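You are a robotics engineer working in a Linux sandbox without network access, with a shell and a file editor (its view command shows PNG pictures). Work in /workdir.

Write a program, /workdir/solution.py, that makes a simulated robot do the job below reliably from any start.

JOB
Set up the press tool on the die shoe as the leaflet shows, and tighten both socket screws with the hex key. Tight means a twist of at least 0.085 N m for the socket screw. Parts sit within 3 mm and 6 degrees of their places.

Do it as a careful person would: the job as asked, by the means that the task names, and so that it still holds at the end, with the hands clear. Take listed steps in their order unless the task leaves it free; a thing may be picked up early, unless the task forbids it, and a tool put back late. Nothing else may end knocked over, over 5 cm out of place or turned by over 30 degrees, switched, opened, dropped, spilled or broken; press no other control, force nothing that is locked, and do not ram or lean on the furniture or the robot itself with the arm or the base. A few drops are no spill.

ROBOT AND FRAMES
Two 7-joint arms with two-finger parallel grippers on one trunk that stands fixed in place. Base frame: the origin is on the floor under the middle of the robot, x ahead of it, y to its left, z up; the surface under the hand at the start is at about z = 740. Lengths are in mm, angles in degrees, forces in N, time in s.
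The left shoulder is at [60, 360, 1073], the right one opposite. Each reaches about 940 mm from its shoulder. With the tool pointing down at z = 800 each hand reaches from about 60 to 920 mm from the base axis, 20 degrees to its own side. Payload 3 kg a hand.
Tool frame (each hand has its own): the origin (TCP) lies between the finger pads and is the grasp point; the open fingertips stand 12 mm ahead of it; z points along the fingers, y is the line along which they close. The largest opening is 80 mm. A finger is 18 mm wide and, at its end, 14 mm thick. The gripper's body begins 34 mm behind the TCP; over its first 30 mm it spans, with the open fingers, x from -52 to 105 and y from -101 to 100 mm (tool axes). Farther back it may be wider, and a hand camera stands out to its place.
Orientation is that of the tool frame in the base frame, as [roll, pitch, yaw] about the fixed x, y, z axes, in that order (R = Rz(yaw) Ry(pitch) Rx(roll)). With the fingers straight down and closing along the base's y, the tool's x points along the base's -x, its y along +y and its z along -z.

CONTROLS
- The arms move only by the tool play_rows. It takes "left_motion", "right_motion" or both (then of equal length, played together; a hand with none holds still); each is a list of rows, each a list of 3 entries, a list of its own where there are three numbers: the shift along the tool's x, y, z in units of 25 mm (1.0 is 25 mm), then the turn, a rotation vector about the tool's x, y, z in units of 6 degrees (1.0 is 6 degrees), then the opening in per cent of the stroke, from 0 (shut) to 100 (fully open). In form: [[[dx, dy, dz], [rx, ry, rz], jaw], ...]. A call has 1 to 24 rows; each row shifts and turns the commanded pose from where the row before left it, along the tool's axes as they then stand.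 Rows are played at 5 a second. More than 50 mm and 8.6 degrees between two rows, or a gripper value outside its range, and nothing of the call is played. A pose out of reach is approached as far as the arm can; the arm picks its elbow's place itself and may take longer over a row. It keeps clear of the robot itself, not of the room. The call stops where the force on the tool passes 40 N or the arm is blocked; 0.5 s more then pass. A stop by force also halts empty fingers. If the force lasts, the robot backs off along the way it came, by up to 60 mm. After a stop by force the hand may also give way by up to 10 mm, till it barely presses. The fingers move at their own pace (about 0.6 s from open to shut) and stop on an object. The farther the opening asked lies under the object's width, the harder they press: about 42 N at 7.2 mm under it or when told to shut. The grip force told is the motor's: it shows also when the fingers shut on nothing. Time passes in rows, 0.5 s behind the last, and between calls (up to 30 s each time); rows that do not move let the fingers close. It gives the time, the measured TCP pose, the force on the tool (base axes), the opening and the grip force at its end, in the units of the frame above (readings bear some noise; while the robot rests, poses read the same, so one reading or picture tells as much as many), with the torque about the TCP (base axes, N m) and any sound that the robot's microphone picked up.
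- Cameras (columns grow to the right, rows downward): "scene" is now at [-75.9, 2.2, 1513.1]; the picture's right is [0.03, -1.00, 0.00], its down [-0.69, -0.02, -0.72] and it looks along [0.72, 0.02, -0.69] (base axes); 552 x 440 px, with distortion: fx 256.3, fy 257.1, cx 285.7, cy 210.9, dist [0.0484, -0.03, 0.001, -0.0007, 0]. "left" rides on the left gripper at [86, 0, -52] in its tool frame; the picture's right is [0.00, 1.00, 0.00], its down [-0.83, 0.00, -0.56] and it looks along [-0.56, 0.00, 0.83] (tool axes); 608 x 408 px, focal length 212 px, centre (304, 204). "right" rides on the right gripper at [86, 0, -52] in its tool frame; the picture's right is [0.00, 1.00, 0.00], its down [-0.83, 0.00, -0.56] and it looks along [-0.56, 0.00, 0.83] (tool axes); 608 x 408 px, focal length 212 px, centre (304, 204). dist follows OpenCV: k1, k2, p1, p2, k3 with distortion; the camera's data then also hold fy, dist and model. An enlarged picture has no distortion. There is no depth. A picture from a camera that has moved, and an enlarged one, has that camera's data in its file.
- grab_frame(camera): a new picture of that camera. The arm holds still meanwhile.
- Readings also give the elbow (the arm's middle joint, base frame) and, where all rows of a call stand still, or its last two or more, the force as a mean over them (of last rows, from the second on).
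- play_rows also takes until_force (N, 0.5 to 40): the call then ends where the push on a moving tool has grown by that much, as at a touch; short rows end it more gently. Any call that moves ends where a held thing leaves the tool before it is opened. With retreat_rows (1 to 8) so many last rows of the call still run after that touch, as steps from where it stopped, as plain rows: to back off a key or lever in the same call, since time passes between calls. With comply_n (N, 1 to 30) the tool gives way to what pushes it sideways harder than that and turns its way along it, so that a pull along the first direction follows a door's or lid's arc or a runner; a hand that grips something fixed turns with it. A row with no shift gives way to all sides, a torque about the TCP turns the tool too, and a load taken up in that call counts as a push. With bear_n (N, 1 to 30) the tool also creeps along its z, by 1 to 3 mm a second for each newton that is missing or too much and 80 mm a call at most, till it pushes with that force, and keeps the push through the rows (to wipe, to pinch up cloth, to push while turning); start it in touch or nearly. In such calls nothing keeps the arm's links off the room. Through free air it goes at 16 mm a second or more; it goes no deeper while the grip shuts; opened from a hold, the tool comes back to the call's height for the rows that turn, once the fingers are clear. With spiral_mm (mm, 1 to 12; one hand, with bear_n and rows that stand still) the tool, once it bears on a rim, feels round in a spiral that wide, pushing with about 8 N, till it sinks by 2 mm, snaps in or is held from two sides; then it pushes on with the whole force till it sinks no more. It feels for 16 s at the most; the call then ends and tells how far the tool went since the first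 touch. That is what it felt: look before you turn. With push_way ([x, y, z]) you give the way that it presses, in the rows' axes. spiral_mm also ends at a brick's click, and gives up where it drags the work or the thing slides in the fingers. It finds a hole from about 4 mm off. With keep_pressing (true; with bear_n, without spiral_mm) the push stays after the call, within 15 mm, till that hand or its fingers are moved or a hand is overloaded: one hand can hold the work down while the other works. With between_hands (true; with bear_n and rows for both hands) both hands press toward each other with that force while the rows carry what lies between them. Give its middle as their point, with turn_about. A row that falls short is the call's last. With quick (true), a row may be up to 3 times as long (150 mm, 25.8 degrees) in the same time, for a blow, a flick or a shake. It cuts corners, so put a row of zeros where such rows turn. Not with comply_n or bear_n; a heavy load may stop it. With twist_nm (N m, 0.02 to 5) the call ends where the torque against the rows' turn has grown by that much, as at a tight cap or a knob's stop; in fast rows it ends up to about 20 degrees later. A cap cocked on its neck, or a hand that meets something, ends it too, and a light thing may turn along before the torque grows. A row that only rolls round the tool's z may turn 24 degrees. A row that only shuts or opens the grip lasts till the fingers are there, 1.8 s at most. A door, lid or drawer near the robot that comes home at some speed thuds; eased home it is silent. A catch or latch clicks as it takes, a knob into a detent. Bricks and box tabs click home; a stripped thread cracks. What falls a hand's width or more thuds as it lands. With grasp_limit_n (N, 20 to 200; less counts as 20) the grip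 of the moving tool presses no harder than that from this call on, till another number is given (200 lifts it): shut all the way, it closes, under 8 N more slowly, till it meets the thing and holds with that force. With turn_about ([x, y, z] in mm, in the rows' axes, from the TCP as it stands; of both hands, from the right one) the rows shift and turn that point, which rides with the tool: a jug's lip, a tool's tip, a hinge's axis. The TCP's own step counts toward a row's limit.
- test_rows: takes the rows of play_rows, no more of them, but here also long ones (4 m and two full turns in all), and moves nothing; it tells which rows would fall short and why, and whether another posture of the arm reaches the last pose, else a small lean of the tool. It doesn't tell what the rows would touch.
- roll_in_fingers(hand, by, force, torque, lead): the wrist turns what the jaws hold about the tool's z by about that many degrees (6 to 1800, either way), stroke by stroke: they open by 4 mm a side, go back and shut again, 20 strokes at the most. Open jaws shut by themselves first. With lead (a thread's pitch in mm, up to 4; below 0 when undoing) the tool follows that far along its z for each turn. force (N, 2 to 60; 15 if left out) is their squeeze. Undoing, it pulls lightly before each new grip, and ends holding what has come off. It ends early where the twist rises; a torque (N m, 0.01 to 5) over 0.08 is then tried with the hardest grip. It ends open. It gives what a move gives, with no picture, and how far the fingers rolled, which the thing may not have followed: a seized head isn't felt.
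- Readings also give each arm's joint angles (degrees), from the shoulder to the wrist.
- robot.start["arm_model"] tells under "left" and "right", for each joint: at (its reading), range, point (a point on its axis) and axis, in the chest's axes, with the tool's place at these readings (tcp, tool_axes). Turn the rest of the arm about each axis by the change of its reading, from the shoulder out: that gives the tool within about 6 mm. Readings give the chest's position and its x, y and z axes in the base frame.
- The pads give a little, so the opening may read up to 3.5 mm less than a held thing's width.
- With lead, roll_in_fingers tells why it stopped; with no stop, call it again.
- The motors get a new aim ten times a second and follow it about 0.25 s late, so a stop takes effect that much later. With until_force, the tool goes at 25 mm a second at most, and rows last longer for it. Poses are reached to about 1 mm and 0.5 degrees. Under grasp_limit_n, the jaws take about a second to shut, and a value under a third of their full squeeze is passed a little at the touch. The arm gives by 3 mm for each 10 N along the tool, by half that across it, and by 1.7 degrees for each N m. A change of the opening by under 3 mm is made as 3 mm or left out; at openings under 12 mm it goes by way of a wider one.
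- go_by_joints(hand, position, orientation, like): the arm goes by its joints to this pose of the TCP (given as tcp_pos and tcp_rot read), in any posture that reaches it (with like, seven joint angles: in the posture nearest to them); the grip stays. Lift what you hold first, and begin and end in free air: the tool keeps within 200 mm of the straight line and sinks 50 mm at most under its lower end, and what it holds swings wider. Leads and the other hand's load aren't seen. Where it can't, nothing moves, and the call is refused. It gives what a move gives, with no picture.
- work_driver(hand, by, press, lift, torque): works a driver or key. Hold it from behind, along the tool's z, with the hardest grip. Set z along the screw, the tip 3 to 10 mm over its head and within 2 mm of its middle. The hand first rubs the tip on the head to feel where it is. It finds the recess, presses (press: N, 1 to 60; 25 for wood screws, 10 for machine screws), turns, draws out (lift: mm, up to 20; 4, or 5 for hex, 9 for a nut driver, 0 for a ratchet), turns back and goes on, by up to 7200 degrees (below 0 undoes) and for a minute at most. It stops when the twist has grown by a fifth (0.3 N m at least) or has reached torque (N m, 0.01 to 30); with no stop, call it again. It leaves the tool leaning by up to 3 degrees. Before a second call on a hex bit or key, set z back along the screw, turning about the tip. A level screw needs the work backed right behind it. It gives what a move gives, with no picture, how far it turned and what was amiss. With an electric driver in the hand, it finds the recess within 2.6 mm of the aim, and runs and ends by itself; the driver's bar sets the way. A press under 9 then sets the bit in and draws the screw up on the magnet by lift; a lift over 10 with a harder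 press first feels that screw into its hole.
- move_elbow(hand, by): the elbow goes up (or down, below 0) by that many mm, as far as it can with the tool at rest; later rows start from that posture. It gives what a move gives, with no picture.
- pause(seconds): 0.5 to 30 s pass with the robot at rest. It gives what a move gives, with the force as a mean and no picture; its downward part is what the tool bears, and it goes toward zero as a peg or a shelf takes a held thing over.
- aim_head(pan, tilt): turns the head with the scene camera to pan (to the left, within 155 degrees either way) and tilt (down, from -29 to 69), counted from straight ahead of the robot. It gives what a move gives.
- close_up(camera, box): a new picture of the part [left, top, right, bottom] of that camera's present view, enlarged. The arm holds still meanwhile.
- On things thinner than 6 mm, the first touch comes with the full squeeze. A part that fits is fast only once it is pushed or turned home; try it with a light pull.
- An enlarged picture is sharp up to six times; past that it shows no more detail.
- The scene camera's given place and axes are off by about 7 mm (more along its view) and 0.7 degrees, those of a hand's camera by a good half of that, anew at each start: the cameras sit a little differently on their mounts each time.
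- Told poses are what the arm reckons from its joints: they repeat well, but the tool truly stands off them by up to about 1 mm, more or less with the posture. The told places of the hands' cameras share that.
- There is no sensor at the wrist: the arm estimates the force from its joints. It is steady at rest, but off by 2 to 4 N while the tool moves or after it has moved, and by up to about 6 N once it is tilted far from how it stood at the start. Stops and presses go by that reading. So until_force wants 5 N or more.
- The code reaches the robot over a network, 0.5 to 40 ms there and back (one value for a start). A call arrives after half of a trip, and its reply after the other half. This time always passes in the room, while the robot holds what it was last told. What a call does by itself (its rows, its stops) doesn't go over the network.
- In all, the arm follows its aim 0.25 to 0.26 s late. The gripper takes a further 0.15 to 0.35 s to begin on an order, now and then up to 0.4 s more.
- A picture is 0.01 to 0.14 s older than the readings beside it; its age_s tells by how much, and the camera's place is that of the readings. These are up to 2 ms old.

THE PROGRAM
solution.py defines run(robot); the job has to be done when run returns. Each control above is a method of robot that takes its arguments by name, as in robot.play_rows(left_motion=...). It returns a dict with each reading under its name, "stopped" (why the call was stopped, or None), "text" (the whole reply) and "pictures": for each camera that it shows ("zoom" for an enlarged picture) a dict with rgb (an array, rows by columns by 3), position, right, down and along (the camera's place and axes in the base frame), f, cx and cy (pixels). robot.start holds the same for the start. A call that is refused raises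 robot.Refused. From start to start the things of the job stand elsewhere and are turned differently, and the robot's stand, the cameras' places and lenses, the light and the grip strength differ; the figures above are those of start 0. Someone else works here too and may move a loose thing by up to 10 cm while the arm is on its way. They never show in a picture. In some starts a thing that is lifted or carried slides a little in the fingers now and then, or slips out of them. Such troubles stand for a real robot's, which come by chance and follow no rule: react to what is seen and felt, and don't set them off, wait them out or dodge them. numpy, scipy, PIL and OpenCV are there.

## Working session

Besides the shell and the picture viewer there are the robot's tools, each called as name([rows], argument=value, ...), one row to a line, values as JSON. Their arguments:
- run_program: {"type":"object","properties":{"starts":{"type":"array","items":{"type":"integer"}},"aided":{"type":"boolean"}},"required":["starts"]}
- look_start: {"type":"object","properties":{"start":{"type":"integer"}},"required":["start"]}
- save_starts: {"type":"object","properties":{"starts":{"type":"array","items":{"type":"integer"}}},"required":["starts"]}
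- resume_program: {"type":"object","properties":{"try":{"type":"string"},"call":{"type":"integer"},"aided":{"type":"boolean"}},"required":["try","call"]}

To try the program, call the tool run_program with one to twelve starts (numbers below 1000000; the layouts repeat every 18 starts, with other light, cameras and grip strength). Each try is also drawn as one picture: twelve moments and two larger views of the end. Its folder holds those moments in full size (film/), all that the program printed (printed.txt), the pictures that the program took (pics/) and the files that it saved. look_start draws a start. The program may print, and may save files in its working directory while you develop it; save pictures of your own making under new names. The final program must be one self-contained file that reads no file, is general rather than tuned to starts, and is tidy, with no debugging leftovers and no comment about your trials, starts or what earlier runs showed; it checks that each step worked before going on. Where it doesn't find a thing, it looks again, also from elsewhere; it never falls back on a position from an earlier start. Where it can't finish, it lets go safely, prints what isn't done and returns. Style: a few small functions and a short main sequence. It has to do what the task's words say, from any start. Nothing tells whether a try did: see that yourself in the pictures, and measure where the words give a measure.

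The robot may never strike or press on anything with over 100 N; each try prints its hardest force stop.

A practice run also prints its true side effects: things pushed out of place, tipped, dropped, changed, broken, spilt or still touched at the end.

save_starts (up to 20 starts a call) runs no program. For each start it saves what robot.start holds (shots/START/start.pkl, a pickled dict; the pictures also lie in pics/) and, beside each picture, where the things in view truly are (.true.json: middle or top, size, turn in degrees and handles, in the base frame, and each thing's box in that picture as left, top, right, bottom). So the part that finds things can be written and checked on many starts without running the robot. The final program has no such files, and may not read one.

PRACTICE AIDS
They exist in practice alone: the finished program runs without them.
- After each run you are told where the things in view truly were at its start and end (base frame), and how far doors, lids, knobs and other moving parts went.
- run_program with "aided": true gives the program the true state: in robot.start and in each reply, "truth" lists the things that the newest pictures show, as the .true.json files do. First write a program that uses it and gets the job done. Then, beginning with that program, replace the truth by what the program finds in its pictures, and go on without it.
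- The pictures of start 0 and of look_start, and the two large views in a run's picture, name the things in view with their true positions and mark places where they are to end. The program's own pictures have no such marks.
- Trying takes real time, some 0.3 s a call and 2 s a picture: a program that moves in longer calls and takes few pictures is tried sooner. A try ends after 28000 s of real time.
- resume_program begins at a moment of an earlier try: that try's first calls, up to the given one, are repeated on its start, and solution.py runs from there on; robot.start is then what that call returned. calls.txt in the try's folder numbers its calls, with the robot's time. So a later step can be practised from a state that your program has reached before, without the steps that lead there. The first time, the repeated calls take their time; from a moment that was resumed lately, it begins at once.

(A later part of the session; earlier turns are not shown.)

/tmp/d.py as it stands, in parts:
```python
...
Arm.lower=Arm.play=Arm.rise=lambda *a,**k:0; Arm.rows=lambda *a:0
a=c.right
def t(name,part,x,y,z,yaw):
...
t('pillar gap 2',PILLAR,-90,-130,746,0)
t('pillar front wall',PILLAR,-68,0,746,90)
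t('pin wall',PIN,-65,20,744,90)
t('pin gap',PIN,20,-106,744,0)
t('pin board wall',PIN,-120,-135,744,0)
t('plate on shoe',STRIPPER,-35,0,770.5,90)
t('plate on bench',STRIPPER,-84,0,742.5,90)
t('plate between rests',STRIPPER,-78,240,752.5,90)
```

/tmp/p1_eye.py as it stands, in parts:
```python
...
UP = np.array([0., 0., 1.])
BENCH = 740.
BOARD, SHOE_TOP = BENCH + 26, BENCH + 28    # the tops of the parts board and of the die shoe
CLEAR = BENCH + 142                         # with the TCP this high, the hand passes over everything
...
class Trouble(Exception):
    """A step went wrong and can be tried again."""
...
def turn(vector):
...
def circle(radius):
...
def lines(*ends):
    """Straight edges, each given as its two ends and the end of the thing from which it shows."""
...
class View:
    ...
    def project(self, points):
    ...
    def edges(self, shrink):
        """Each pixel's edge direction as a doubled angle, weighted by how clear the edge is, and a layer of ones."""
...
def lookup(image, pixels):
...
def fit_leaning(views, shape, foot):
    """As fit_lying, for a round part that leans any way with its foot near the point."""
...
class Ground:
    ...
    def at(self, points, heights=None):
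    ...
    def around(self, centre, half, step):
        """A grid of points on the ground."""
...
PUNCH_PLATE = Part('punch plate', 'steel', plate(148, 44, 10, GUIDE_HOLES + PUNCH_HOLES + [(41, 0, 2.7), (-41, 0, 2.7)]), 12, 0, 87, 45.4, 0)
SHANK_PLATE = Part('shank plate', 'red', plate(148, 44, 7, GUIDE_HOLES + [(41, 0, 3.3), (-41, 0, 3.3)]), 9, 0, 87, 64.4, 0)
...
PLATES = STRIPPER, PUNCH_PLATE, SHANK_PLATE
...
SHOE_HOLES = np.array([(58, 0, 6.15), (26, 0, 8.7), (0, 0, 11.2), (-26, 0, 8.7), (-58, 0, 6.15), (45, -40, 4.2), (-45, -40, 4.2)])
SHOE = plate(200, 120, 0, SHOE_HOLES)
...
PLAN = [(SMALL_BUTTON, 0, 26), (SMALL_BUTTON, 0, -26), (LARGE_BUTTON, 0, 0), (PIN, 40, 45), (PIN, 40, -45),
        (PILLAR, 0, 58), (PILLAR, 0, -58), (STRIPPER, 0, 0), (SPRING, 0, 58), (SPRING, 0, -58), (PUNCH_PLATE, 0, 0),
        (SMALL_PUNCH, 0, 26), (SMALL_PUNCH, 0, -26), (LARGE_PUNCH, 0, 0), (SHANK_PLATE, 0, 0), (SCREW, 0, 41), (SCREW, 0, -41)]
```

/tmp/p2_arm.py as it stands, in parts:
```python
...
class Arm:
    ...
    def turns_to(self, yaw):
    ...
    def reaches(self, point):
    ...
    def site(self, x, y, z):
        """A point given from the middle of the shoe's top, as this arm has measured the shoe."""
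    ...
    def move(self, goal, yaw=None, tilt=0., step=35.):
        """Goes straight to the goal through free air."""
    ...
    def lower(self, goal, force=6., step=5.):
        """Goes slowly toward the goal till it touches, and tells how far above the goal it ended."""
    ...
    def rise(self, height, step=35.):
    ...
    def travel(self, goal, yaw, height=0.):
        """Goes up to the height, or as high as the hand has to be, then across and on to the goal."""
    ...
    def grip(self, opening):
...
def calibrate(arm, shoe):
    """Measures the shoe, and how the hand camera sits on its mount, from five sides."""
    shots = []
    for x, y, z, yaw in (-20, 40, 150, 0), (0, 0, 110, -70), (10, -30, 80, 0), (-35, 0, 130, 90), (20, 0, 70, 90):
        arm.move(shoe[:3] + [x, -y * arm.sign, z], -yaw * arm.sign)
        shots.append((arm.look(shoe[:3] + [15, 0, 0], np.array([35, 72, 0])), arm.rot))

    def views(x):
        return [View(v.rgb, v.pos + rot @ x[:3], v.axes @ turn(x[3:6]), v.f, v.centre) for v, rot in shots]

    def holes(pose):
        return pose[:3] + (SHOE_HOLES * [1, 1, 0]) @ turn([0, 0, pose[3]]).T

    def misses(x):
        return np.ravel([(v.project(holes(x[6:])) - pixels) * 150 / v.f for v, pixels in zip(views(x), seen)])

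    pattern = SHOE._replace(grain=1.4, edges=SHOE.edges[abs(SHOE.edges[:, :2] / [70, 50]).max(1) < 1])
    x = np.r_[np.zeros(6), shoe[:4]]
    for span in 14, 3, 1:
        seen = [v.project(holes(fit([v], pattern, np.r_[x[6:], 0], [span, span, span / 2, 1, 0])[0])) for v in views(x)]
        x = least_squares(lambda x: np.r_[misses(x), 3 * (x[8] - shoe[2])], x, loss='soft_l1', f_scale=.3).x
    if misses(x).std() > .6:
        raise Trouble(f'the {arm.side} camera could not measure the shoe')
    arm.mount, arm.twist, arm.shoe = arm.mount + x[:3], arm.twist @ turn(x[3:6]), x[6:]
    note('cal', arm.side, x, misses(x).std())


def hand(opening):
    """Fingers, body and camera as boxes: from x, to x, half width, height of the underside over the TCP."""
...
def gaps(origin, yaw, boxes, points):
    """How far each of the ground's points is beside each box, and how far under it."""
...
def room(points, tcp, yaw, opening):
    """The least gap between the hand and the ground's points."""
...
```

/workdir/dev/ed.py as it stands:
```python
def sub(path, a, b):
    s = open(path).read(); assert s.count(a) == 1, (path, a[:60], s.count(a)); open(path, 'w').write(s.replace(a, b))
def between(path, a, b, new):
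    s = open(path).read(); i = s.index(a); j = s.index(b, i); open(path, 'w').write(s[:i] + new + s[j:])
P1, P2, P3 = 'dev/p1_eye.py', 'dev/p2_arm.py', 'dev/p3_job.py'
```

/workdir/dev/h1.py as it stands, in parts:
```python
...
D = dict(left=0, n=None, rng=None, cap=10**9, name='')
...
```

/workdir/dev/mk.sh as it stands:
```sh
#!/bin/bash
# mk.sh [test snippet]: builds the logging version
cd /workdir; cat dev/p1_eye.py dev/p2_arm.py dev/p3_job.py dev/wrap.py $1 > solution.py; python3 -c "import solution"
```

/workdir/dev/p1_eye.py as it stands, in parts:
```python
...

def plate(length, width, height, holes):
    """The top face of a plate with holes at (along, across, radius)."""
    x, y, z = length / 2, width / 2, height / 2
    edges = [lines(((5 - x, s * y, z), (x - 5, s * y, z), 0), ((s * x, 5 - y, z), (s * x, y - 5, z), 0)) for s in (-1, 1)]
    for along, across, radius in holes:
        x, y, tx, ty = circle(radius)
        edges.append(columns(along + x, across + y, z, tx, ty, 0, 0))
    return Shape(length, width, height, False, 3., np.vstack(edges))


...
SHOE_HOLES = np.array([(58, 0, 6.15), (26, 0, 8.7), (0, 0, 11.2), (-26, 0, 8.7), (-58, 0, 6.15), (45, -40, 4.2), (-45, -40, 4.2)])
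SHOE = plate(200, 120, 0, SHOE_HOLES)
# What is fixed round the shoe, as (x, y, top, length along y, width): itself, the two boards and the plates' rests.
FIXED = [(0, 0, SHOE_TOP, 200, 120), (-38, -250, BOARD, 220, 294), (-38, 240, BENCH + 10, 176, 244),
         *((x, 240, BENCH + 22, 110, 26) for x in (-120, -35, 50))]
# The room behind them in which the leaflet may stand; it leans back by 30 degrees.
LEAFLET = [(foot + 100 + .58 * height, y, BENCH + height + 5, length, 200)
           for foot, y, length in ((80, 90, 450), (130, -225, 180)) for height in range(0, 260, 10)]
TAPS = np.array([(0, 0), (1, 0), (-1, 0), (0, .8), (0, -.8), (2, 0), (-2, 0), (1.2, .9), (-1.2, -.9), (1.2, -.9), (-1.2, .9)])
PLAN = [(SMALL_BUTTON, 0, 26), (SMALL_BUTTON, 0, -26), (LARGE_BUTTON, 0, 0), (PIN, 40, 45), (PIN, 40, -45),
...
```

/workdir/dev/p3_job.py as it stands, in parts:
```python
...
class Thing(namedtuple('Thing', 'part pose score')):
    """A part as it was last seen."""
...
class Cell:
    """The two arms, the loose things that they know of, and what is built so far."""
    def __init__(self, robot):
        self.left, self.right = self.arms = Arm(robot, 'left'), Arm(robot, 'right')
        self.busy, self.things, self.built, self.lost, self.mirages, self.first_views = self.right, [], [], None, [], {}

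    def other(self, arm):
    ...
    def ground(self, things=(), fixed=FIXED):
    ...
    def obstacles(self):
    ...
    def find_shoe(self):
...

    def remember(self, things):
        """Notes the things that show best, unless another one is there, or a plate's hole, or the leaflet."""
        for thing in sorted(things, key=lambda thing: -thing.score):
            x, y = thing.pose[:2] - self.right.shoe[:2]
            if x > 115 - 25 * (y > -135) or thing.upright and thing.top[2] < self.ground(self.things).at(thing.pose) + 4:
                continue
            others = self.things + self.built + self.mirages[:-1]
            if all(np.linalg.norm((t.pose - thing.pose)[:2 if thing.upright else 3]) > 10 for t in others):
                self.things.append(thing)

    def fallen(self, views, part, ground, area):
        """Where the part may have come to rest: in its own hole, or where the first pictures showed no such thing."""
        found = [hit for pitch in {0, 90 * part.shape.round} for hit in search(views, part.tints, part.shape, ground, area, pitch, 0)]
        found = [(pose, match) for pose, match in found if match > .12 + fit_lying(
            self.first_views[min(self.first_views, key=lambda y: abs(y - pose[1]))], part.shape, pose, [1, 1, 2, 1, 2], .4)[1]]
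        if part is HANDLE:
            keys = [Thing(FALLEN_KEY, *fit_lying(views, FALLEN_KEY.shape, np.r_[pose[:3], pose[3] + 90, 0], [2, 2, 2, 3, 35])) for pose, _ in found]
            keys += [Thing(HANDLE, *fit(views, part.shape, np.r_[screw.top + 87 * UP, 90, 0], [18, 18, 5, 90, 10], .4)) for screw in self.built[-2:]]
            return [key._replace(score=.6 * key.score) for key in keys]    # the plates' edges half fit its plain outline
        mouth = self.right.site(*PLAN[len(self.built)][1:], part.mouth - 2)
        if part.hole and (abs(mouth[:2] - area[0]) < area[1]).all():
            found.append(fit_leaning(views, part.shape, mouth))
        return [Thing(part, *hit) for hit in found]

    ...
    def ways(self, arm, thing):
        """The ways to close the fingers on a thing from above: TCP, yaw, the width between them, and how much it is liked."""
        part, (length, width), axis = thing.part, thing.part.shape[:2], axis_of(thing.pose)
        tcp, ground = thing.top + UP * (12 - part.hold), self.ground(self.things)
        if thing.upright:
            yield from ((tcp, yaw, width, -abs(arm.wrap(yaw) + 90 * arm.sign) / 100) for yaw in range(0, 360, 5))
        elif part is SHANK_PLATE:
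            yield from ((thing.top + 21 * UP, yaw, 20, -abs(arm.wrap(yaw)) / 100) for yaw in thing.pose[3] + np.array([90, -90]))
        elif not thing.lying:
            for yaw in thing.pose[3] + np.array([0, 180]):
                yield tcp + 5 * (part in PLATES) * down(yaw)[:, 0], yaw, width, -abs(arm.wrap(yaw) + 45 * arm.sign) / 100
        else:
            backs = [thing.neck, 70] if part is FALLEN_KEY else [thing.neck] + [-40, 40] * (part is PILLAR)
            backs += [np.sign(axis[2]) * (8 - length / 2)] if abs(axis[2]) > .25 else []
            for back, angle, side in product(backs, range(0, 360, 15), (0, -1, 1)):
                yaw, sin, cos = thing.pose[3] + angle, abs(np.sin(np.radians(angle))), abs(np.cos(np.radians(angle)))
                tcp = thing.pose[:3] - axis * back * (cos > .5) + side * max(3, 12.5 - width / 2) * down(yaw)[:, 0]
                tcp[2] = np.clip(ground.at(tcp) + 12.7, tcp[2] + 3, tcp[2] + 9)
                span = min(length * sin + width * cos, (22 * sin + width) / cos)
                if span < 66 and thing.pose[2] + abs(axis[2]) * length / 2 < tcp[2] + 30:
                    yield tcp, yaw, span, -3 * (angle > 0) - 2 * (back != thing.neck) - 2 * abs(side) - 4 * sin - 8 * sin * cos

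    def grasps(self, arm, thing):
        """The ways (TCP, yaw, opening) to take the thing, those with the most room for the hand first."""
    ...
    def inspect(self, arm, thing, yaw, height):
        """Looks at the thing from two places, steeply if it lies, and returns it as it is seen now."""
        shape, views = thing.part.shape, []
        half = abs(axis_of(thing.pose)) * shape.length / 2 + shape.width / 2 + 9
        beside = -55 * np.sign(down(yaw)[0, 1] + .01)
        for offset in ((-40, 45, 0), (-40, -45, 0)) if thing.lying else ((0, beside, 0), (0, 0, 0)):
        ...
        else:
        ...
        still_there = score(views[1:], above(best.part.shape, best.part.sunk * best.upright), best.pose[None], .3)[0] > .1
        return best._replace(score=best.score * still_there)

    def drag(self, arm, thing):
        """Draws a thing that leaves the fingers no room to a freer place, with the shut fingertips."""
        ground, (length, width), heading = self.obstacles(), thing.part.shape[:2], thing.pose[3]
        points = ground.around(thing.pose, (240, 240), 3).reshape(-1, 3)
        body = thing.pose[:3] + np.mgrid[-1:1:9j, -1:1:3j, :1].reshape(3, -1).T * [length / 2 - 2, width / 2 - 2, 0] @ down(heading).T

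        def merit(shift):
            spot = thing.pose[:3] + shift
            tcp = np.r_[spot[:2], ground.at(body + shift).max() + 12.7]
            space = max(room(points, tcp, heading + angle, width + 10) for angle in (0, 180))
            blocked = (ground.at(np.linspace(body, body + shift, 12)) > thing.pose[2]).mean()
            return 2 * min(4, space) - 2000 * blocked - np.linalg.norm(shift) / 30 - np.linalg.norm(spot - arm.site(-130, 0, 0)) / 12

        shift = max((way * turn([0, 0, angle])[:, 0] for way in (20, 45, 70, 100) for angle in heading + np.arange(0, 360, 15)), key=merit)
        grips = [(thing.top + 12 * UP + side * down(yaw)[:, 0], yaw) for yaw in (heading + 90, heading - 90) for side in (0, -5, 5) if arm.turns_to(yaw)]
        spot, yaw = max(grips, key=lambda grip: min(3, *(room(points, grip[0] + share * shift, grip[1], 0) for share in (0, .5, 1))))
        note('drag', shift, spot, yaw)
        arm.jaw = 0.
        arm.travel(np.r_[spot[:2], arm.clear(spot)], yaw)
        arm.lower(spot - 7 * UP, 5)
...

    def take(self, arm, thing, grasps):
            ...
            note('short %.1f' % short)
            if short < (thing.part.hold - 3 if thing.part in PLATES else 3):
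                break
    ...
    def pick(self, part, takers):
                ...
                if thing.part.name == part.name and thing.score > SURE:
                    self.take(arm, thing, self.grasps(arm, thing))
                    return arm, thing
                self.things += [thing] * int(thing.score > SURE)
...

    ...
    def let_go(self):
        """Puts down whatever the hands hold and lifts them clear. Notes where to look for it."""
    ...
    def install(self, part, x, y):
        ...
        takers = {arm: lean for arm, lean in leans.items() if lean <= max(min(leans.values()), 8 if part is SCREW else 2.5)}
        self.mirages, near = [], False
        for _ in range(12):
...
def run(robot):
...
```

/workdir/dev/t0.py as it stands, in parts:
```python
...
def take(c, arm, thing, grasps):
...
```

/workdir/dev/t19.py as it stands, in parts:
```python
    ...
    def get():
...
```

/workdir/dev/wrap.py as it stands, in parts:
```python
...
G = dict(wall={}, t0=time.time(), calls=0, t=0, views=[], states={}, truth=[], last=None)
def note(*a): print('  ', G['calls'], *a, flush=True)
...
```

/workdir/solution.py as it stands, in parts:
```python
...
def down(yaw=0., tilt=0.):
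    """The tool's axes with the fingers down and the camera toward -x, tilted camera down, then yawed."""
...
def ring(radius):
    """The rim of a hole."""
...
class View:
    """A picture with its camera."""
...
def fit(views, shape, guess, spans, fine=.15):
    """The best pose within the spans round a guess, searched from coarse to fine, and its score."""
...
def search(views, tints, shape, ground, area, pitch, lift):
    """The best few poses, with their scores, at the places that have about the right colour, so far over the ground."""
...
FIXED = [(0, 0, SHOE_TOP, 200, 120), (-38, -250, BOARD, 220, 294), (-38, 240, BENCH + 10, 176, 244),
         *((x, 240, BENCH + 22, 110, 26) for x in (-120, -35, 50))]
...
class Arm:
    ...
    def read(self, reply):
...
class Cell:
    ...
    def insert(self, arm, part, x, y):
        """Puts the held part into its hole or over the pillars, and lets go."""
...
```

View /tmp/m.png

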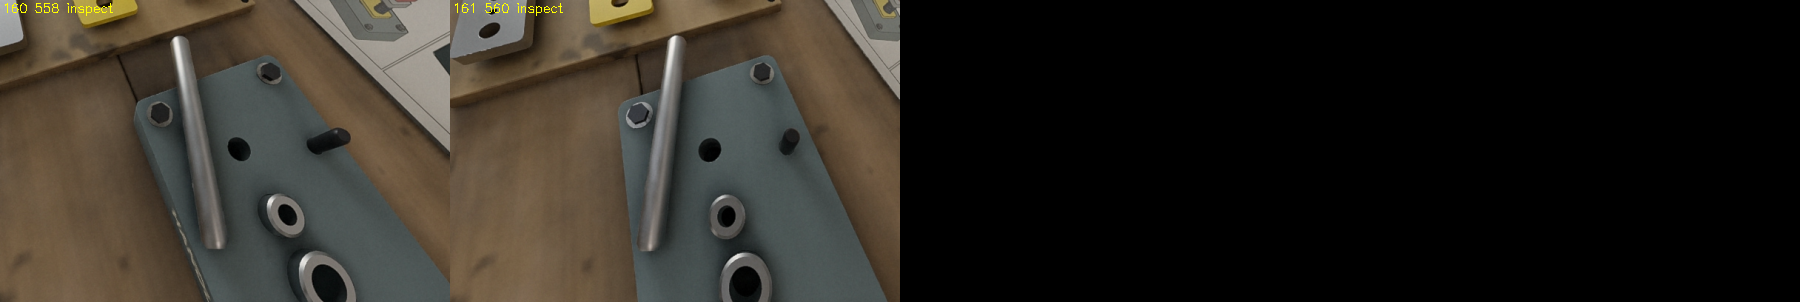

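```bash
cd /workdir; cat > /tmp/b.py <<'EOF'
import sys,re,glob; sys.path.insert(0,'/workdir'); sys.path.insert(0,'/workdir/dev')
import solution as S, lg, numpy as np
from solution import *
V,ex=lg.log('044_start4'); st=ex['states'][min(ex['states'])]; shoe=st['arms'][1]['shoe']; print(shoe)
vs=[View(v.rgb,v.pos,v.axes,v.f,v.centre) for v in V if 'survey' in v.tag][4:8]
for sx in -1,1:
  for sy in -1,1:
    r=[(fit(vs,ring(rad),np.r_[shoe[:3]+[47*sx,87*sy,h],0,0],[5,5,1.5,0,0]),rad) for rad,h in ((5.2,5),(7,1),(8,1))]
    print([((p[:3]-shoe[:3]).round(1).tolist(),round(float(m),2),rad) for (p,m),rad in r])
for f in sorted(glob.glob('runs/0[34]*/log.txt')):
    if f<'runs/039': continue
    L=open(f).read().split('\n'); cur=None
    for i,l in enumerate(L):
        m=re.search(r"inspect \[.*?\] \[\('([a-z ]+)', \[([^\]]*)\], ([\d.]+)\)\]",l)
        if m: cur=(m[1],np.array(m[2].split(','),float))
        elif 'inspect' in l: cur=None
        m=re.search(r" grasp (\w+) \[([^\]]*)\] ([-\d.]+) ([\d.]+)",l)
        if m and cur and cur[1][4]!=90 and 'plate' not in cur[0] and 'key' not in cur[0]:
            tcp=np.array(m[2].split(),float); yaw=float(m[3]); a=(yaw-cur[1][3]+1)%360-1
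            nxt=[x for x in L[i+1:i+5] if ' q ' not in x]
            d=down(yaw).T@(cur[1][:3]-tcp)
            if abs(a)>2 or 'did not' in nxt[1] or float(nxt[0].split()[-1] if 'short' in nxt[0] else 9)>3: print(f[5:16],l.split()[0],cur[0],cur[1].round().astype(int).tolist(),'a%.0f'%a,d.round().astype(int).tolist(),m[4][:4],nxt[0].split()[-1][:5],'LOST' if 'did not' in nxt[1] else '')
EOF
python3 /tmp/b.py
```

```text
[587.63 -80.   768.    89.73]
[([-50.2, -85.9, 1.4], 0.12, 5.2), ([-52.0, -83.5, 1.4], 0.09, 7), ([-53.1, -84.5, 1.0], 0.09, 8)]
[([-49.5, 84.6, 1.4], 0.15, 5.2), ([-51.2, 85.2, 0.6], 0.11, 7), ([-52.2, 83.5, 1.2], 0.1, 8)]
[([42.2, -90.2, 3.9], 0.62, 5.2), ([41.3, -91.1, 4.1], 0.45, 7), ([42.3, -90.2, 2.6], 0.45, 8)]
[([43.2, 88.9, 4.4], 0.6, 5.2), ([42.4, 90.0, 3.8], 0.42, 7), ([43.2, 89.0, 2.6], 0.45, 8)]
039_start2/ 475 small punch [631, -2, 744, 106, 4] a270 [0, 0, 8] 66.0 0.5 
039_start2/ 539 small punch [643, 30, 745, 42, 4] a345 [-6, 0, 7] 33.3 0.3 
039_start2/ 629 large punch [671, 21, 765, 24, 91] a0 [-4, 0, 9] 32.0 11.1 
039_start2/ 632 large punch [671, 21, 765, 24, 91] a0 [-4, 0, 9] 22.0 3.8 
039_start2/ 635 large punch [671, 21, 765, 24, 91] a345 [0, 0, 9] 38.5 4.2 
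039_start2/ 638 large punch [671, 21, 765, 24, 91] a345 [4, 0, 9] 38.5 3.9 
039_start2/ 664 large punch [660, -5, 747, 247, 3] a105 [-4, 0, 5] 68.8 0.5 
039_start2/ 687 large punch [637, 27, 747, 296, 3] a90 [0, 0, 6] 66.0 -0.0 
040_start0/ 132 small die button [560, -31, 748, 220, -1] a210 [6, 3, 5] 40.7 0.3 
040_start0/ 320 gauge pin [618, 142, 744, 246, 2] a285 [9, 0, 9] 52.7 0.1 
040_start0/ 408 gauge pin [636, 172, 744, 447, 2] a165 [-5, -1, 9] 22.1 32.8 
040_start0/ 411 gauge pin [636, 172, 744, 447, 2] a195 [4, 1, 9] 28.1 32.7 
040_start0/ 414 gauge pin [636, 172, 744, 447, 2] a195 [4, 1, 9] 18.1 32.8 
040_start0/ 417 gauge pin [636, 172, 744, 447, 2] a300 [-10, 3, 9] 50.9 28.1 
040_start0/ 713 guide pillar [592, 29, 749, 98, 0] a180 [-40, 0, 4] 16.0 -0.0 
040_start0/ 904 die spring [626, 24, 749, 393, -1] a330 [-7, 3, 4] 41.0 0.6 
040_start0/ 1095 small punch [601, -33, 745, 90, 3] a345 [-6, 0, 7] 33.3 0.2 
040_start0/ 1338 socket screw [679, 123, 843, 128, 7] a300 [-9, 3, 9] 44.8 0.1 
040_start8/ 533 gauge pin [565, -74, 743, 468, 1] a180 [4, 0, 9] 22.0 0.9 
040_start8/ 607 gauge pin [715, -18, 771, 510, 2] a180 [4, 0, 9] 22.0 0.3 
040_start8/ 761 guide pillar [696, -82, 745, 180, 0] a180 [7, 0, 8] 26.0 27.7 
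040_start8/ 764 guide pillar [696, -82, 745, 180, 0] a180 [47, 0, 8] 26.0 32.5 
040_start8/ 767 guide pillar [696, -82, 745, 180, 0] a180 [7, 0, 8] 16.0 27.6 
040_start8/ 770 guide pillar [696, -82, 745, 180, 0] a180 [0, 0, 8] 26.0 27.6 
040_start8/ 792 guide pillar [699, -81, 745, 360, 0] a-0 [6, 0, 8] 26.0 27.5 
040_start8/ 795 guide pillar [699, -81, 745, 360, 0] a-0 [46, 0, 8] 26.0 28.8 
040_start8/ 798 guide pillar [699, -81, 745, 360, 0] a-0 [6, 0, 8] 16.0 27.8 
040_start8/ 801 guide pillar [699, -81, 745, 360, 0] a-0 [0, 0, 8] 26.0 27.4 
040_start8/ 836 guide pillar [697, -82, 746, 180, 0] a180 [6, 0, 7] 26.0 27.5 
040_start8/ 839 guide pillar [697, -82, 746, 180, 0] a180 [46, 0, 7] 26.0 32.4 
040_start8/ 842 guide pillar [697, -82, 746, 180, 0] a180 [6, 0, 7] 16.0 27.5 
040_start8/ 845 guide pillar [697, -82, 746, 180, 0] a180 [0, 0, 7] 26.0 27.6 
040_start8/ 880 guide pillar [699, -82, 745, 0, 0] a0 [7, 0, 8] 26.0 27.5 
040_start8/ 883 guide pillar [699, -82, 745, 0, 0] a0 [47, 0, 8] 26.0 28.7 
040_start8/ 886 guide pillar [699, -82, 745, 0, 0] a0 [7, 0, 8] 16.0 27.5 
040_start8/ 889 guide pillar [699, -82, 745, 0, 0] a0 [0, 0, 8] 26.0 27.5 
040_start8/ 911 guide pillar [696, -81, 745, 180, -1] a180 [7, 0, 9] 26.0 26.2 
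040_start8/ 914 guide pillar [696, -81, 745, 180, -1] a180 [47, 0, 8] 26.0 32.6 
040_start8/ 917 guide pillar [696, -81, 745, 180, -1] a180 [7, 0, 9] 16.0 26.2 
040_start8/ 920 guide pillar [696, -81, 745, 180, -1] a180 [0, 0, 9] 26.0 26.3 
043_start10 345 gauge pin [544, -356, 770, 72, 0] a285 [-9, 0, 8] 52.7 0.2 LOST
043_start10 365 gauge pin [562, -320, 770, 53, 0] a30 [-3, -2, 9] 35.9 0.1 
043_start10 592 guide pillar [614, -202, 746, 181, 0] a0 [0, 0, 6] 16.0 27.4 
043_start10 596 guide pillar [614, -202, 746, 181, 0] a0 [6, 0, 6] 16.0 27.7 
043_start10 599 guide pillar [614, -202, 746, 181, 0] a0 [-6, 0, 6] 16.0 27.6 
043_start10 602 guide pillar [614, -202, 746, 181, 0] a195 [7, 0, 6] 22.3 27.7 
043_start10 665 guide pillar [648, 21, 747, 180, -1] a-0 [34, 0, 6] 26.0 32.8 
043_start10 669 guide pillar [648, 21, 747, 180, -1] a-0 [47, 0, 6] 26.0 33.0 
043_start10 672 guide pillar [648, 21, 747, 180, -1] a-0 [34, 0, 6] 16.0 32.9 
043_start10 675 guide pillar [648, 21, 747, 180, -1] a-0 [40, 0, 6] 26.0 33.0 
043_start10 833 guide pillar [614, -197, 746, 1, 0] a-0 [0, 0, 6] 16.0 32.6 
043_start10 836 guide pillar [614, -197, 746, 1, 0] a-0 [7, 0, 6] 16.0 27.7 
043_start10 839 guide pillar [614, -197, 746, 1, 0] a-0 [-6, 0, 6] 16.0 cap 
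043_start17 255 large die button [675, -35, 751, 98, 0] a330 [-6, 3, 3] 45.0 0.5 
043_start17 1101 small punch [651, -14, 744, 94, 6] a315 [-6, 0, 9] 54.3 0.4 
043_start17 1194 small punch [674, -16, 745, 136, 5] a225 [-6, 0, 8] 54.3 25.6 
043_start17 1197 small punch [674, -16, 745, 136, 5] a225 [-6, 0, 8] 44.3 25.6 
043_start17 1200 small punch [674, -16, 745, 136, 5] a45 [0, 0, 8] 54.3 7.9 
043_start17 1206 small punch [674, -16, 745, 136, 5] a240 [-6, 0, 8] 65.5 2.9 
043_start17 1399 socket screw [725, 108, 842, 195, 12] a75 [0, 0, 9] 45.4 0.5 
043_start17 1583 socket screw [587, 83, 744, 37, 8] a-0 [-3, 0, 9] 23.7 6.2 
043_start17 1587 socket screw [587, 83, 744, 37, 8] a-0 [5, 0, 9] 23.7 6.4 
043_start17 1641 socket screw [608, 68, 743, 516, -17] a180 [3, 0, 10] 23.7 -0.2 
044_start17 710 die spring [614, -41, 749, 535, 0] a270 [0, 0, 4] 43.7 0.5 
044_start17 1157 socket screw [637, 6, 743, 124, 5] a210 [3, 1, 9] 37.4 0.7 
044_start4/ 86 small die button [475, -190, 748, 222, 0] a210 [6, 3, 4] 40.7 -0.5 
044_start4/ 178 small die button [477, -179, 748, 7, 0] a270 [0, 0, 4] 38.0 0.1 
044_start4/ 311 gauge pin [510, -155, 744, 237, 0] a285 [9, 0, 9] 42.7 -0.4 LOST
044_start4/ 560 guide pillar [569, -2, 774, 71, 0] a-0 [0, 0, 7] 26.0 4.4 
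044_start4/ 563 guide pillar [569, -2, 774, 71, 0] a-0 [6, 0, 7] 26.0 4.4 
044_start4/ 566 guide pillar [569, -2, 774, 71, 0] a-0 [-7, 0, 7] 26.0 4.4 
044_start4/ 569 guide pillar [569, -2, 774, 71, 0] a-0 [40, 0, 3] 26.0 3.3 
044_start4/ 647 guide pillar [596, -182, 745, 360, 0] a-0 [6, 0, 8] 26.0 27.2 
044_start4/ 650 guide pillar [596, -182, 745, 360, 0] a-0 [-7, 0, 8] 26.0 27.3 
044_start4/ 653 guide pillar [596, -182, 745, 360, 0] a-0 [-34, 0, 8] 26.0 32.4 
044_start4/ 656 guide pillar [596, -182, 745, 360, 0] a-0 [6, 0, 8] 16.0 27.3 
044_start4/ 768 guide pillar [588, -183, 745, 360, 0] a-0 [7, 0, 7] 26.0 27.4 
044_start4/ 772 guide pillar [588, -183, 745, 360, 0] a-0 [-6, 0, 7] 26.0 27.3 Traceback (most recent call last):
  File "/tmp/b.py", line 22, in <module>
    if abs(a)>2 or 'did not' in nxt[1] or float(nxt[0].split()[-1] if 'short' in nxt[0] else 9)>3: print(f[5:16],l.split()[0],cur[0],cur[1].round().astype(int).tolist(),'a%.0f'%a,d.round().astype(int).tolist(),m[4][:4],nxt[0].split()[-1][:5],'LOST' if 'did not' in nxt[1] else '')
                                ~~~^^^
IndexError: list index out of range
```

```bash
cd /workdir; cat > /tmp/b.py <<'EOF'
import sys,re,glob; sys.path.insert(0,'/workdir'); sys.path.insert(0,'/workdir/dev')
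import solution as S, lg, numpy as np
from solution import *
V,ex=lg.log('044_start4'); st=ex['states'][min(ex['states'])]; shoe=st['arms'][1]['shoe']; print(shoe)
vs=[View(v.rgb,v.pos,v.axes,v.f,v.centre) for v in V if v.tag.split()[0] in ('558','560')]
for sx,sy in (-1,1),(1,1):
    r=[(fit(vs,ring(rad),np.r_[shoe[:3]+[44*sx,87*sy,h],0,0],[9,9,3,0,0]),rad) for rad,h in ((5.2,5),(7,1),(8,1))]
    print([((p[:3]-shoe[:3]).round(1).tolist(),round(float(m),2),rad) for (p,m),rad in r])
EOF
python3 /tmp/b.py
```

```text
[587.63 -80.   768.    89.73]
[([-33.8, 88.7, 7.0], 0.39, 5.2), ([-32.9, 89.0, 2.3], 0.46, 7), ([-34.0, 91.8, -2.4], 0.42, 8)]
[([42.6, 89.3, 5.3], 0.49, 5.2), ([42.3, 88.1, 4.4], 0.41, 7), ([43.4, 89.9, -0.4], 0.39, 8)]
```

```bash
cd /workdir; cat >> /tmp/b.py <<'EOF'
vs=[View(v.rgb,v.pos,v.axes,v.f,v.centre) for v in V if 'survey' in v.tag][4:8]
out=[]
for v in vs:
    g=np.dstack(np.meshgrid(np.arange(-80,80,.33),np.arange(110,-110,-.33))); P=np.dstack([g,np.full(g.shape[:2],5.)])@turn([0,0,shoe[3]-90]).T+shoe[:3]
    im=lookup(v.rgb,v.project(P)).copy()
    for x in -35,35,43:
        for y in -89,89: cv2.circle(im,(int((x+80)/.33),int((110-y)/.33)),2,(255,0,0),-1)
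    out.append(im)
cv2.imwrite('/tmp/m.png',cv2.resize(np.hstack(out),None,fx=.7,fy=.7)[...,::-1])
EOF
python3 /tmp/b.py >/dev/null
```

```text
(no output)
```

View /tmp/m.png

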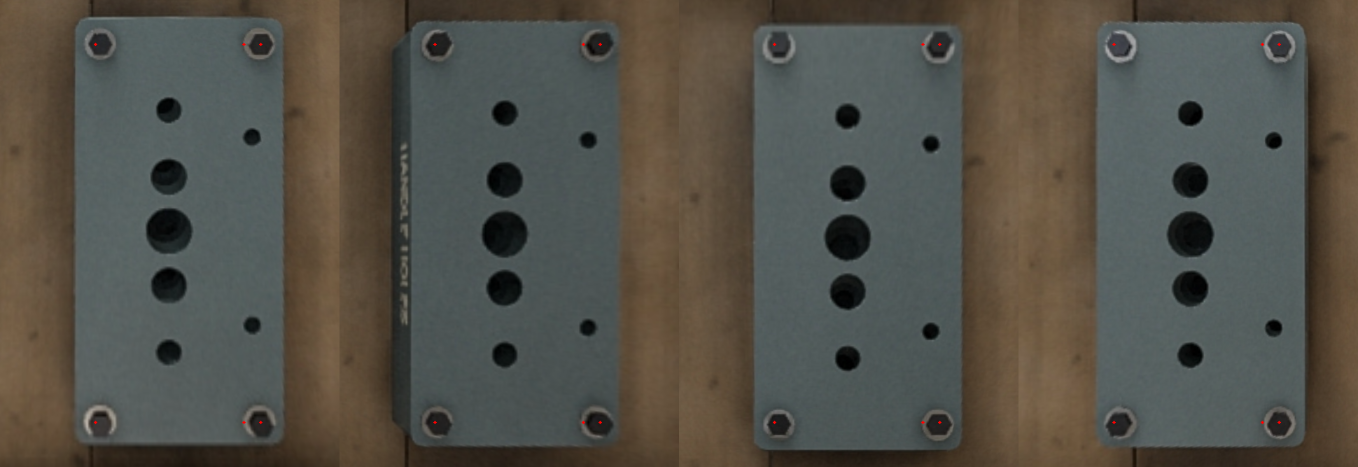

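```bash
cd /workdir; cat > /tmp/b.py <<'EOF'
import sys,re,glob; sys.path.insert(0,'/workdir'); sys.path.insert(0,'/workdir/dev')
import solution as S, lg, numpy as np
from solution import *
def rect(run,idx,z,x0,x1,y0,y1,res=.5,boxes=()):
    V,ex=lg.log(run); st=ex['states'][min(ex['states'])]; shoe=st['arms'][1]['shoe']
    vs=[View(v.rgb,v.pos,v.axes,v.f,v.centre) for v in V if 'survey' in v.tag]
    g=np.dstack(np.meshgrid(np.arange(x0,x1,res),np.arange(y1,y0,-res))); P=np.dstack([g,np.full(g.shape[:2],z-shoe[2])])@turn([0,0,shoe[3]-90]).T+shoe[:3]
    im=np.median([lookup(vs[i].rgb,vs[i].project(P)) for i in idx],0).astype(np.uint8)
    for x,y,top,l,w in boxes:
        cv2.rectangle(im,(int((x-w/2-x0)/res),int((y1-y-l/2)/res)),(int((x+w/2-x0)/res),int((y1-y+l/2)/res)),(255,0,0),1)
    return im
if __name__=='__main__':
    runs=['044_start4','044_start17']
    out=[rect(r,range(4,8),768,-70,70,-120,120,boxes=[(5,0,0,200,98)]) for r in runs]
    out+=[rect(r,range(8,12),766,-200,125,-370,-130,boxes=FIXED[1:2]) for r in runs]
    cv2.imwrite('/tmp/m.png',np.hstack(out)[...,::-1])
    out=[rect(r,range(0,4),z,-175,100,135,345,boxes=FIXED[2:]) for r,z in (('044_start4',750),('044_start17',750),('044_start17',762))]
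    cv2.imwrite('/tmp/m2.png',np.hstack(out)[...,::-1])
EOF
python3 /tmp/b.py
```

```text
(no output)
```

View /tmp/m.png

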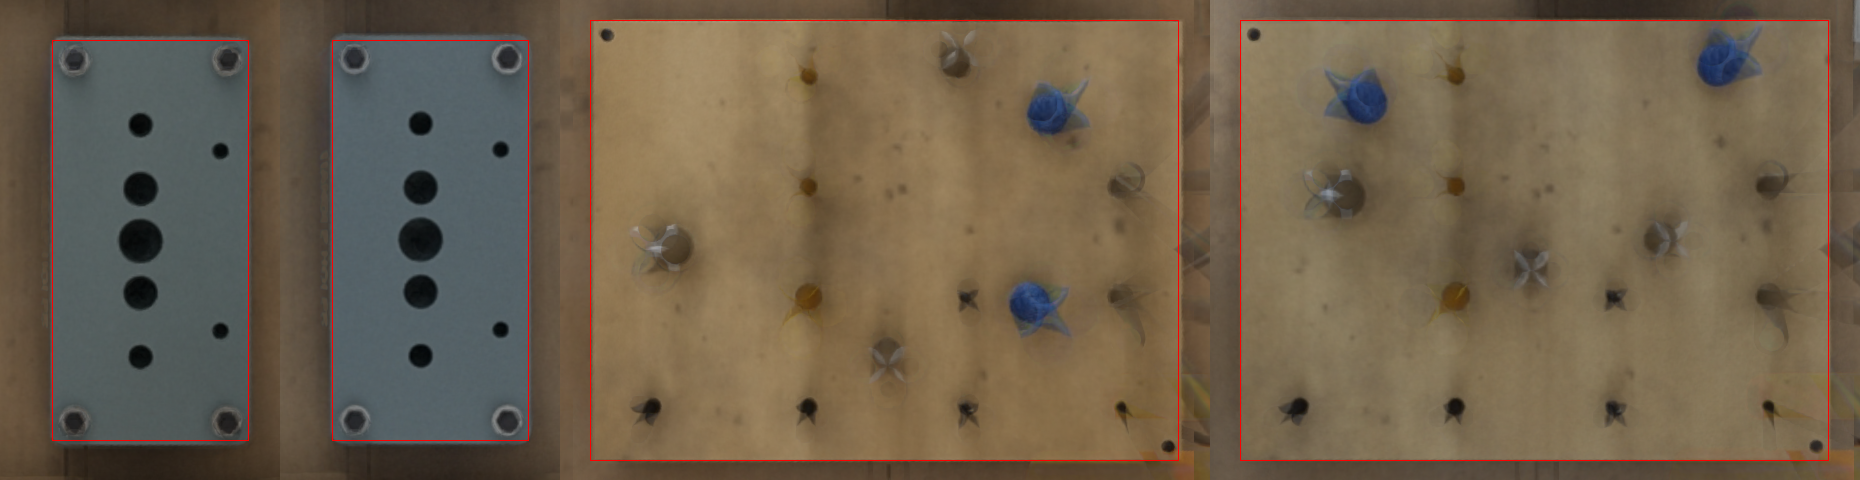

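View /tmp/m2.png

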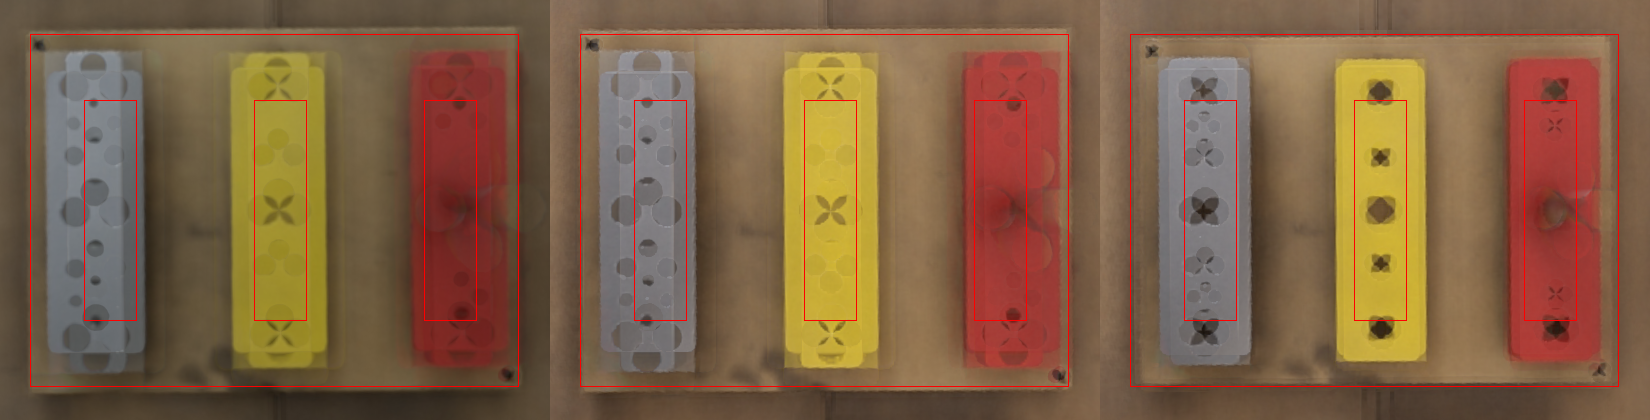

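```bash
cd /workdir; cat > /tmp/edit2.py <<'EOF'
exec(open('dev/ed.py').read())
sub(P1, "def plate(length, width, height, holes):\n    \"\"\"The top face of a plate with holes at (along, across, radius).\"\"\"",
 "def plate(length, width, height, holes, middle=0):\n    \"\"\"The top face of a plate with holes at (along, across, radius). Its own middle may lie off the line across = 0.\"\"\"")
sub(P1, "    edges = [lines(((5 - x, s * y, z), (x - 5, s * y, z), 0), ((s * x, 5 - y, z), (s * x, y - 5, z), 0)) for s in (-1, 1)]\n",
 "    edges = [lines(((5 - x, s * y, z), (x - 5, s * y, z), 0), ((s * x, 5 - y, z), (s * x, y - 5, z), 0)) for s in (-1, 1)]\n    edges = [edge + np.float32([0, middle, 0, 0, 0, 0, 0]) for edge in edges]\n")
sub(P1, "SHOE = plate(200, 120, 0, SHOE_HOLES)", "SHOE = plate(200, 98, 0, SHOE_HOLES, -5)")
between(P1, "# What is fixed round the shoe", "# The room behind", '''# What is fixed, as (x, y, top, length along y, width): the shoe, the two boards, the plates' rests and the shoe's bolts.
FIXED = [(5, 0, SHOE_TOP, 201, 98), (-38, -250, BOARD, 220, 294), (-38, 240, BENCH + 10, 178, 246),
         *((x, 240, BENCH + 22, 110, 26) for x in (-120, -35, 50)), *((x, y, SHOE_TOP + 5.5, 12, 12) for x in (-33, 43) for y in (-90, 90))]
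''')
sub(P2, "edges=SHOE.edges[abs(SHOE.edges[:, :2] / [70, 50]).max(1) < 1])", "edges=SHOE.edges[(abs(SHOE.edges[:, :2] + [0, 5]) < [70, 45]).all(1)])")
# things sunk into walls
sub(P3, "    def remember(self, things):", '''    def buried(self, thing):
        """Whether a lying part would reach into the shoe or a board, whose edges can look like one."""
        across = turn([0, 0, thing.pose[3]])[:, 1] * (thing.part.shape.width / 2 - 2.5)
        return thing.lying and self.ground().at(thing.pose[:3] + np.array([across, -across])).max() > thing.top[2] + 6 and abs(thing.pose[4]) < 15

    def remember(self, things):''')
sub(P3, "            if all(np.linalg.norm((t.pose - thing.pose)[:2 if thing.upright else 3]) > 10 for t in others):\n", "            if all(np.linalg.norm((t.pose - thing.pose)[:2 if thing.upright else 3]) > 10 for t in others):\n")
sub(P3, "return best._replace(score=best.score * still_there)", "return best._replace(score=best.score * (still_there and not self.buried(best)))")
# source hole
sub(P3, '''        mouth = self.right.site(*PLAN[len(self.built)][1:], part.mouth - 2)
        if part.hole and (abs(mouth[:2] - area[0]) < area[1]).all():
            found.append(fit_leaning(views, part.shape, mouth))
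''', '''        for mouth in [self.right.site(*PLAN[len(self.built)][1:], part.mouth)] * bool(part.hole) + self.emptied[-2:]:
            if (abs(mouth[:2] - area[0]) < area[1]).all():
                found.append(fit_leaning(views, part.shape, mouth - 2 * UP))
''')
sub(P3, "\"\"\"Where the part may have come to rest: in its own hole, or where the first pictures showed no such thing.\"\"\"", "\"\"\"Where the part may have come to rest: aslant in a hole, or where the first pictures showed no such thing.\"\"\"")
sub(P3, "        self.busy, self.things, self.built, self.lost, self.mirages, self.first_views = self.right, [], [], None, [], {}\n",
 "        self.busy, self.lost, self.first_views = self.right, None, {}\n        self.things, self.built, self.mirages, self.emptied = [], [], [], []\n")
sub(P3, "                    self.take(arm, thing, self.grasps(arm, thing))\n                    return arm, thing", "                    self.emptied += [np.r_[thing.pose[:2], BOARD]] * (thing.upright and part.sunk > 0)\n                    self.take(arm, thing, self.grasps(arm, thing))\n                    return arm, thing")
sub(P3, "self.mirages, near = [], False", "self.mirages, self.emptied, near = [], [], False")
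sub(P3, "+ self.emptied[-2:]:", "+ self.emptied[:2]:")
# ways
sub(P3, "product(backs, range(0, 360, 15), (0, -1, 1))", "product(backs, ANGLES, (0, -1, 1))")
sub(P3, "side * max(3, 12.5 - width / 2) * down(yaw)[:, 0]", "side * max(3, (12.5 if cos > .5 else 10.5) - width / 2) * down(yaw)[:, 0]")
sub(P1, "TAPS = np", "ANGLES = [half + angle for half in (0, 180) for angle in (0, -15, 15, -30, 30, -45, 45, 90)]    # of the fingers to a lying part\nTAPS = np")
sub(P3, "            if short < (thing.part.hold - 3 if thing.part in PLATES else 3):", "            if short < max(3, thing.part.hold - 3 if thing.part in PLATES else thing.lying * thing.part.shape.width / 2 - 1.5):")
between(P3, "    def drag(self", "        note('drag'", '''    def drag(self, arm, thing):
        """Draws a thing that leaves the fingers no room to a freer place, with the shut fingertips; a round one lengthwise."""
        ground, (length, width), heading = self.obstacles(), thing.part.shape[:2], thing.pose[3]
        points = ground.around(thing.pose, (300, 300), 3).reshape(-1, 3)
        body = thing.pose[:3] + np.mgrid[-1:1:9j, -1:1:3j, :1].reshape(3, -1).T * [length / 2 - 2, width / 2 - 3, 0] @ down(heading).T

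        def merit(shift):
            spot = np.r_[(thing.pose[:3] + shift)[:2], ground.at(body + shift).max() + thing.top[2] - thing.pose[2]]
            near = points[(abs(points - spot) < 160).all(1)]
            space = max([room(near, tcp, yaw, span + 10) for tcp, yaw, span, _ in self.ways(arm, thing._replace(pose=np.r_[spot, heading, 0]))] + [-30])
            blocked = (ground.at(np.linspace(body, body + shift, 12)) > thing.pose[2]).mean()
            return 2 * min(4, space) - 2000 * blocked - np.linalg.norm(shift) / 30 - np.linalg.norm(spot - arm.site(-130, 0, 0)) / 20

        angles = heading + np.arange(0, 360, 180 if thing.part.shape.round else 30)
        shifts = [way * turn([0, 0, angle])[:, 0] for way in (20, 45, 70, 100, 140) for angle in angles]
        shift = max((shift for shift in shifts if arm.reaches(thing.top + shift) and thing.pose[0] + shift[0] > arm.shoe[0] - 190), key=merit, default=0 * UP)
        grips = [(thing.top + 12 * UP + side * down(yaw)[:, 0], yaw) for yaw in (heading + 90, heading - 90) for side in (0, -4, 4, -7, 7) if arm.turns_to(yaw)]
        spot, yaw = max(grips, key=lambda grip: min(3, *(room(points, grip[0] + share * shift, grip[1], 0) for share in (0, .5, 1))))
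''')
EOF
python3 /tmp/edit2.py; dev/mk.sh dev/t0.py; sed -i "s/t('pillar front wall',PILLAR,-68/t('pillar front wall',PILLAR,-50.5/; s/t('pin wall',PIN,-65/t('pin wall',PIN,-48.5/; s/STRIPPER,-35,0,770.5/STRIPPER,-30,0,770.5/; s/STRIPPER,-84,0/STRIPPER,-68,0/; s/^a=c.right/a=c.right; c.things=[t for t in c.things if t.part is not PILLAR]/" /tmp/d.py; python3 /tmp/d.py
```

```text
pillar gap
     drag [-140.    0.    0.] [ 637.98 -196.05  764.  ] -90.0
     0.4s
pillar gap 2
     drag [-70.   0.   0.] [ 547.93 -205.79  764.  ] -90.0
     0.4s
pillar front wall
     drag [ 0. 70.  0.] [583.81 -79.9  764.  ] 180.0
     0.4s
pin wall
     drag [ -0. -20.   0.] [582.86 -59.91 760.  ] 180.0
     0.2s
pin gap
     drag [-140.    0.    0.] [ 658.   -186.11  760.  ] 90.0
     0.2s
pin board wall
     drag [-20.   0.   0.] [ 517.91 -207.7   760.  ] -90.0
     0.1s
plate on shoe
     drag [-70.   0.   0.] [608.31 -79.96 785.  ] 180.0
     0.1s
plate on bench
     drag [-45.   0.   0.] [570.31 -79.85 757.  ] 180.0
     0.1s
plate between rests
     drag [  -0. -100.    0.] [561.01 160.18 767.  ] 180.0
     0.1s
```

```bash
cd /workdir; cp dev/h1.py dev/t20.py; cat >> dev/t20.py <<'EOF'
_insert = Cell.insert
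def insert(c, arm, part, x, y):
    if not D.get('where'): return _insert(c, arm, part, x, y)
    kind = D.pop('where'); r = part.shape.width / 2 + 3
    x, y, yaw = dict(gap=(-25, -120, 0), front=(-44 - r, -40, 84), front0=(-44 - r - part.shape.length, 10, 0), board=(-165, -140 + r, -6), left=(-25, 122, 0), front1=(-44 - r, 85, -84))[kind]
    tip = arm.tip; spot = arm.site(x, y, 0); arm.travel(np.r_[spot[:2], 870], yaw, 870)
    tilt = -45 if part.shape.length < 31 else -20
    rot = down(yaw, tilt); pts = c.obstacles().around(spot, (150, 150), 2).reshape(-1, 3); tcp = spot - rot @ tip
    boxes = hand(arm.width + 12) + [-15, 15, 0, 0]; boxes[:, 3] -= [4, 8, 18, 40, -20, 0]
    beside, under = gaps(tcp, yaw, boxes, pts); z = max(744, spot[2] + 3 - under[beside < 3].min())
    arm.move(arm.point, yaw, tilt); arm.lower(np.r_[spot[:2], z], 8); note('DROP', kind, arm.point - arm.shoe[:3])
    arm.grip(arm.width + 12); arm.rise(CLEAR + 20); arm.move(arm.point, yaw); raise Trouble('HARNESS ' + kind)
Cell.insert = insert
def job(robot):
    c = Cell(robot); c.find_shoe()
    A = 'front gap - front gap gap front - front0 gap - front0 gap board - front0 gap'.split()
    B = 'board - front board left board left - board - - left board gap - board left'.split()
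    for step, kind in zip(PLAN, A if c.right.shoe[0] > 610 else B):
        D['where'] = kind.strip('-'); D['cap'] = G['calls'] + 260
        try: c.install(*step)
        except (Failure, Trouble) as e:
            print('FAILED', step[0].name, e); D['cap'] = 10**9; c.let_go(); c.lost = None
            if step[0] in (PUNCH_PLATE, SHANK_PLATE): raise
            c.built.append(Thing(step[0], np.array([0, 0, 0, 0, 90.]), 0))
EOF
dev/mk.sh dev/t20.py
```

```text
(no output)
```

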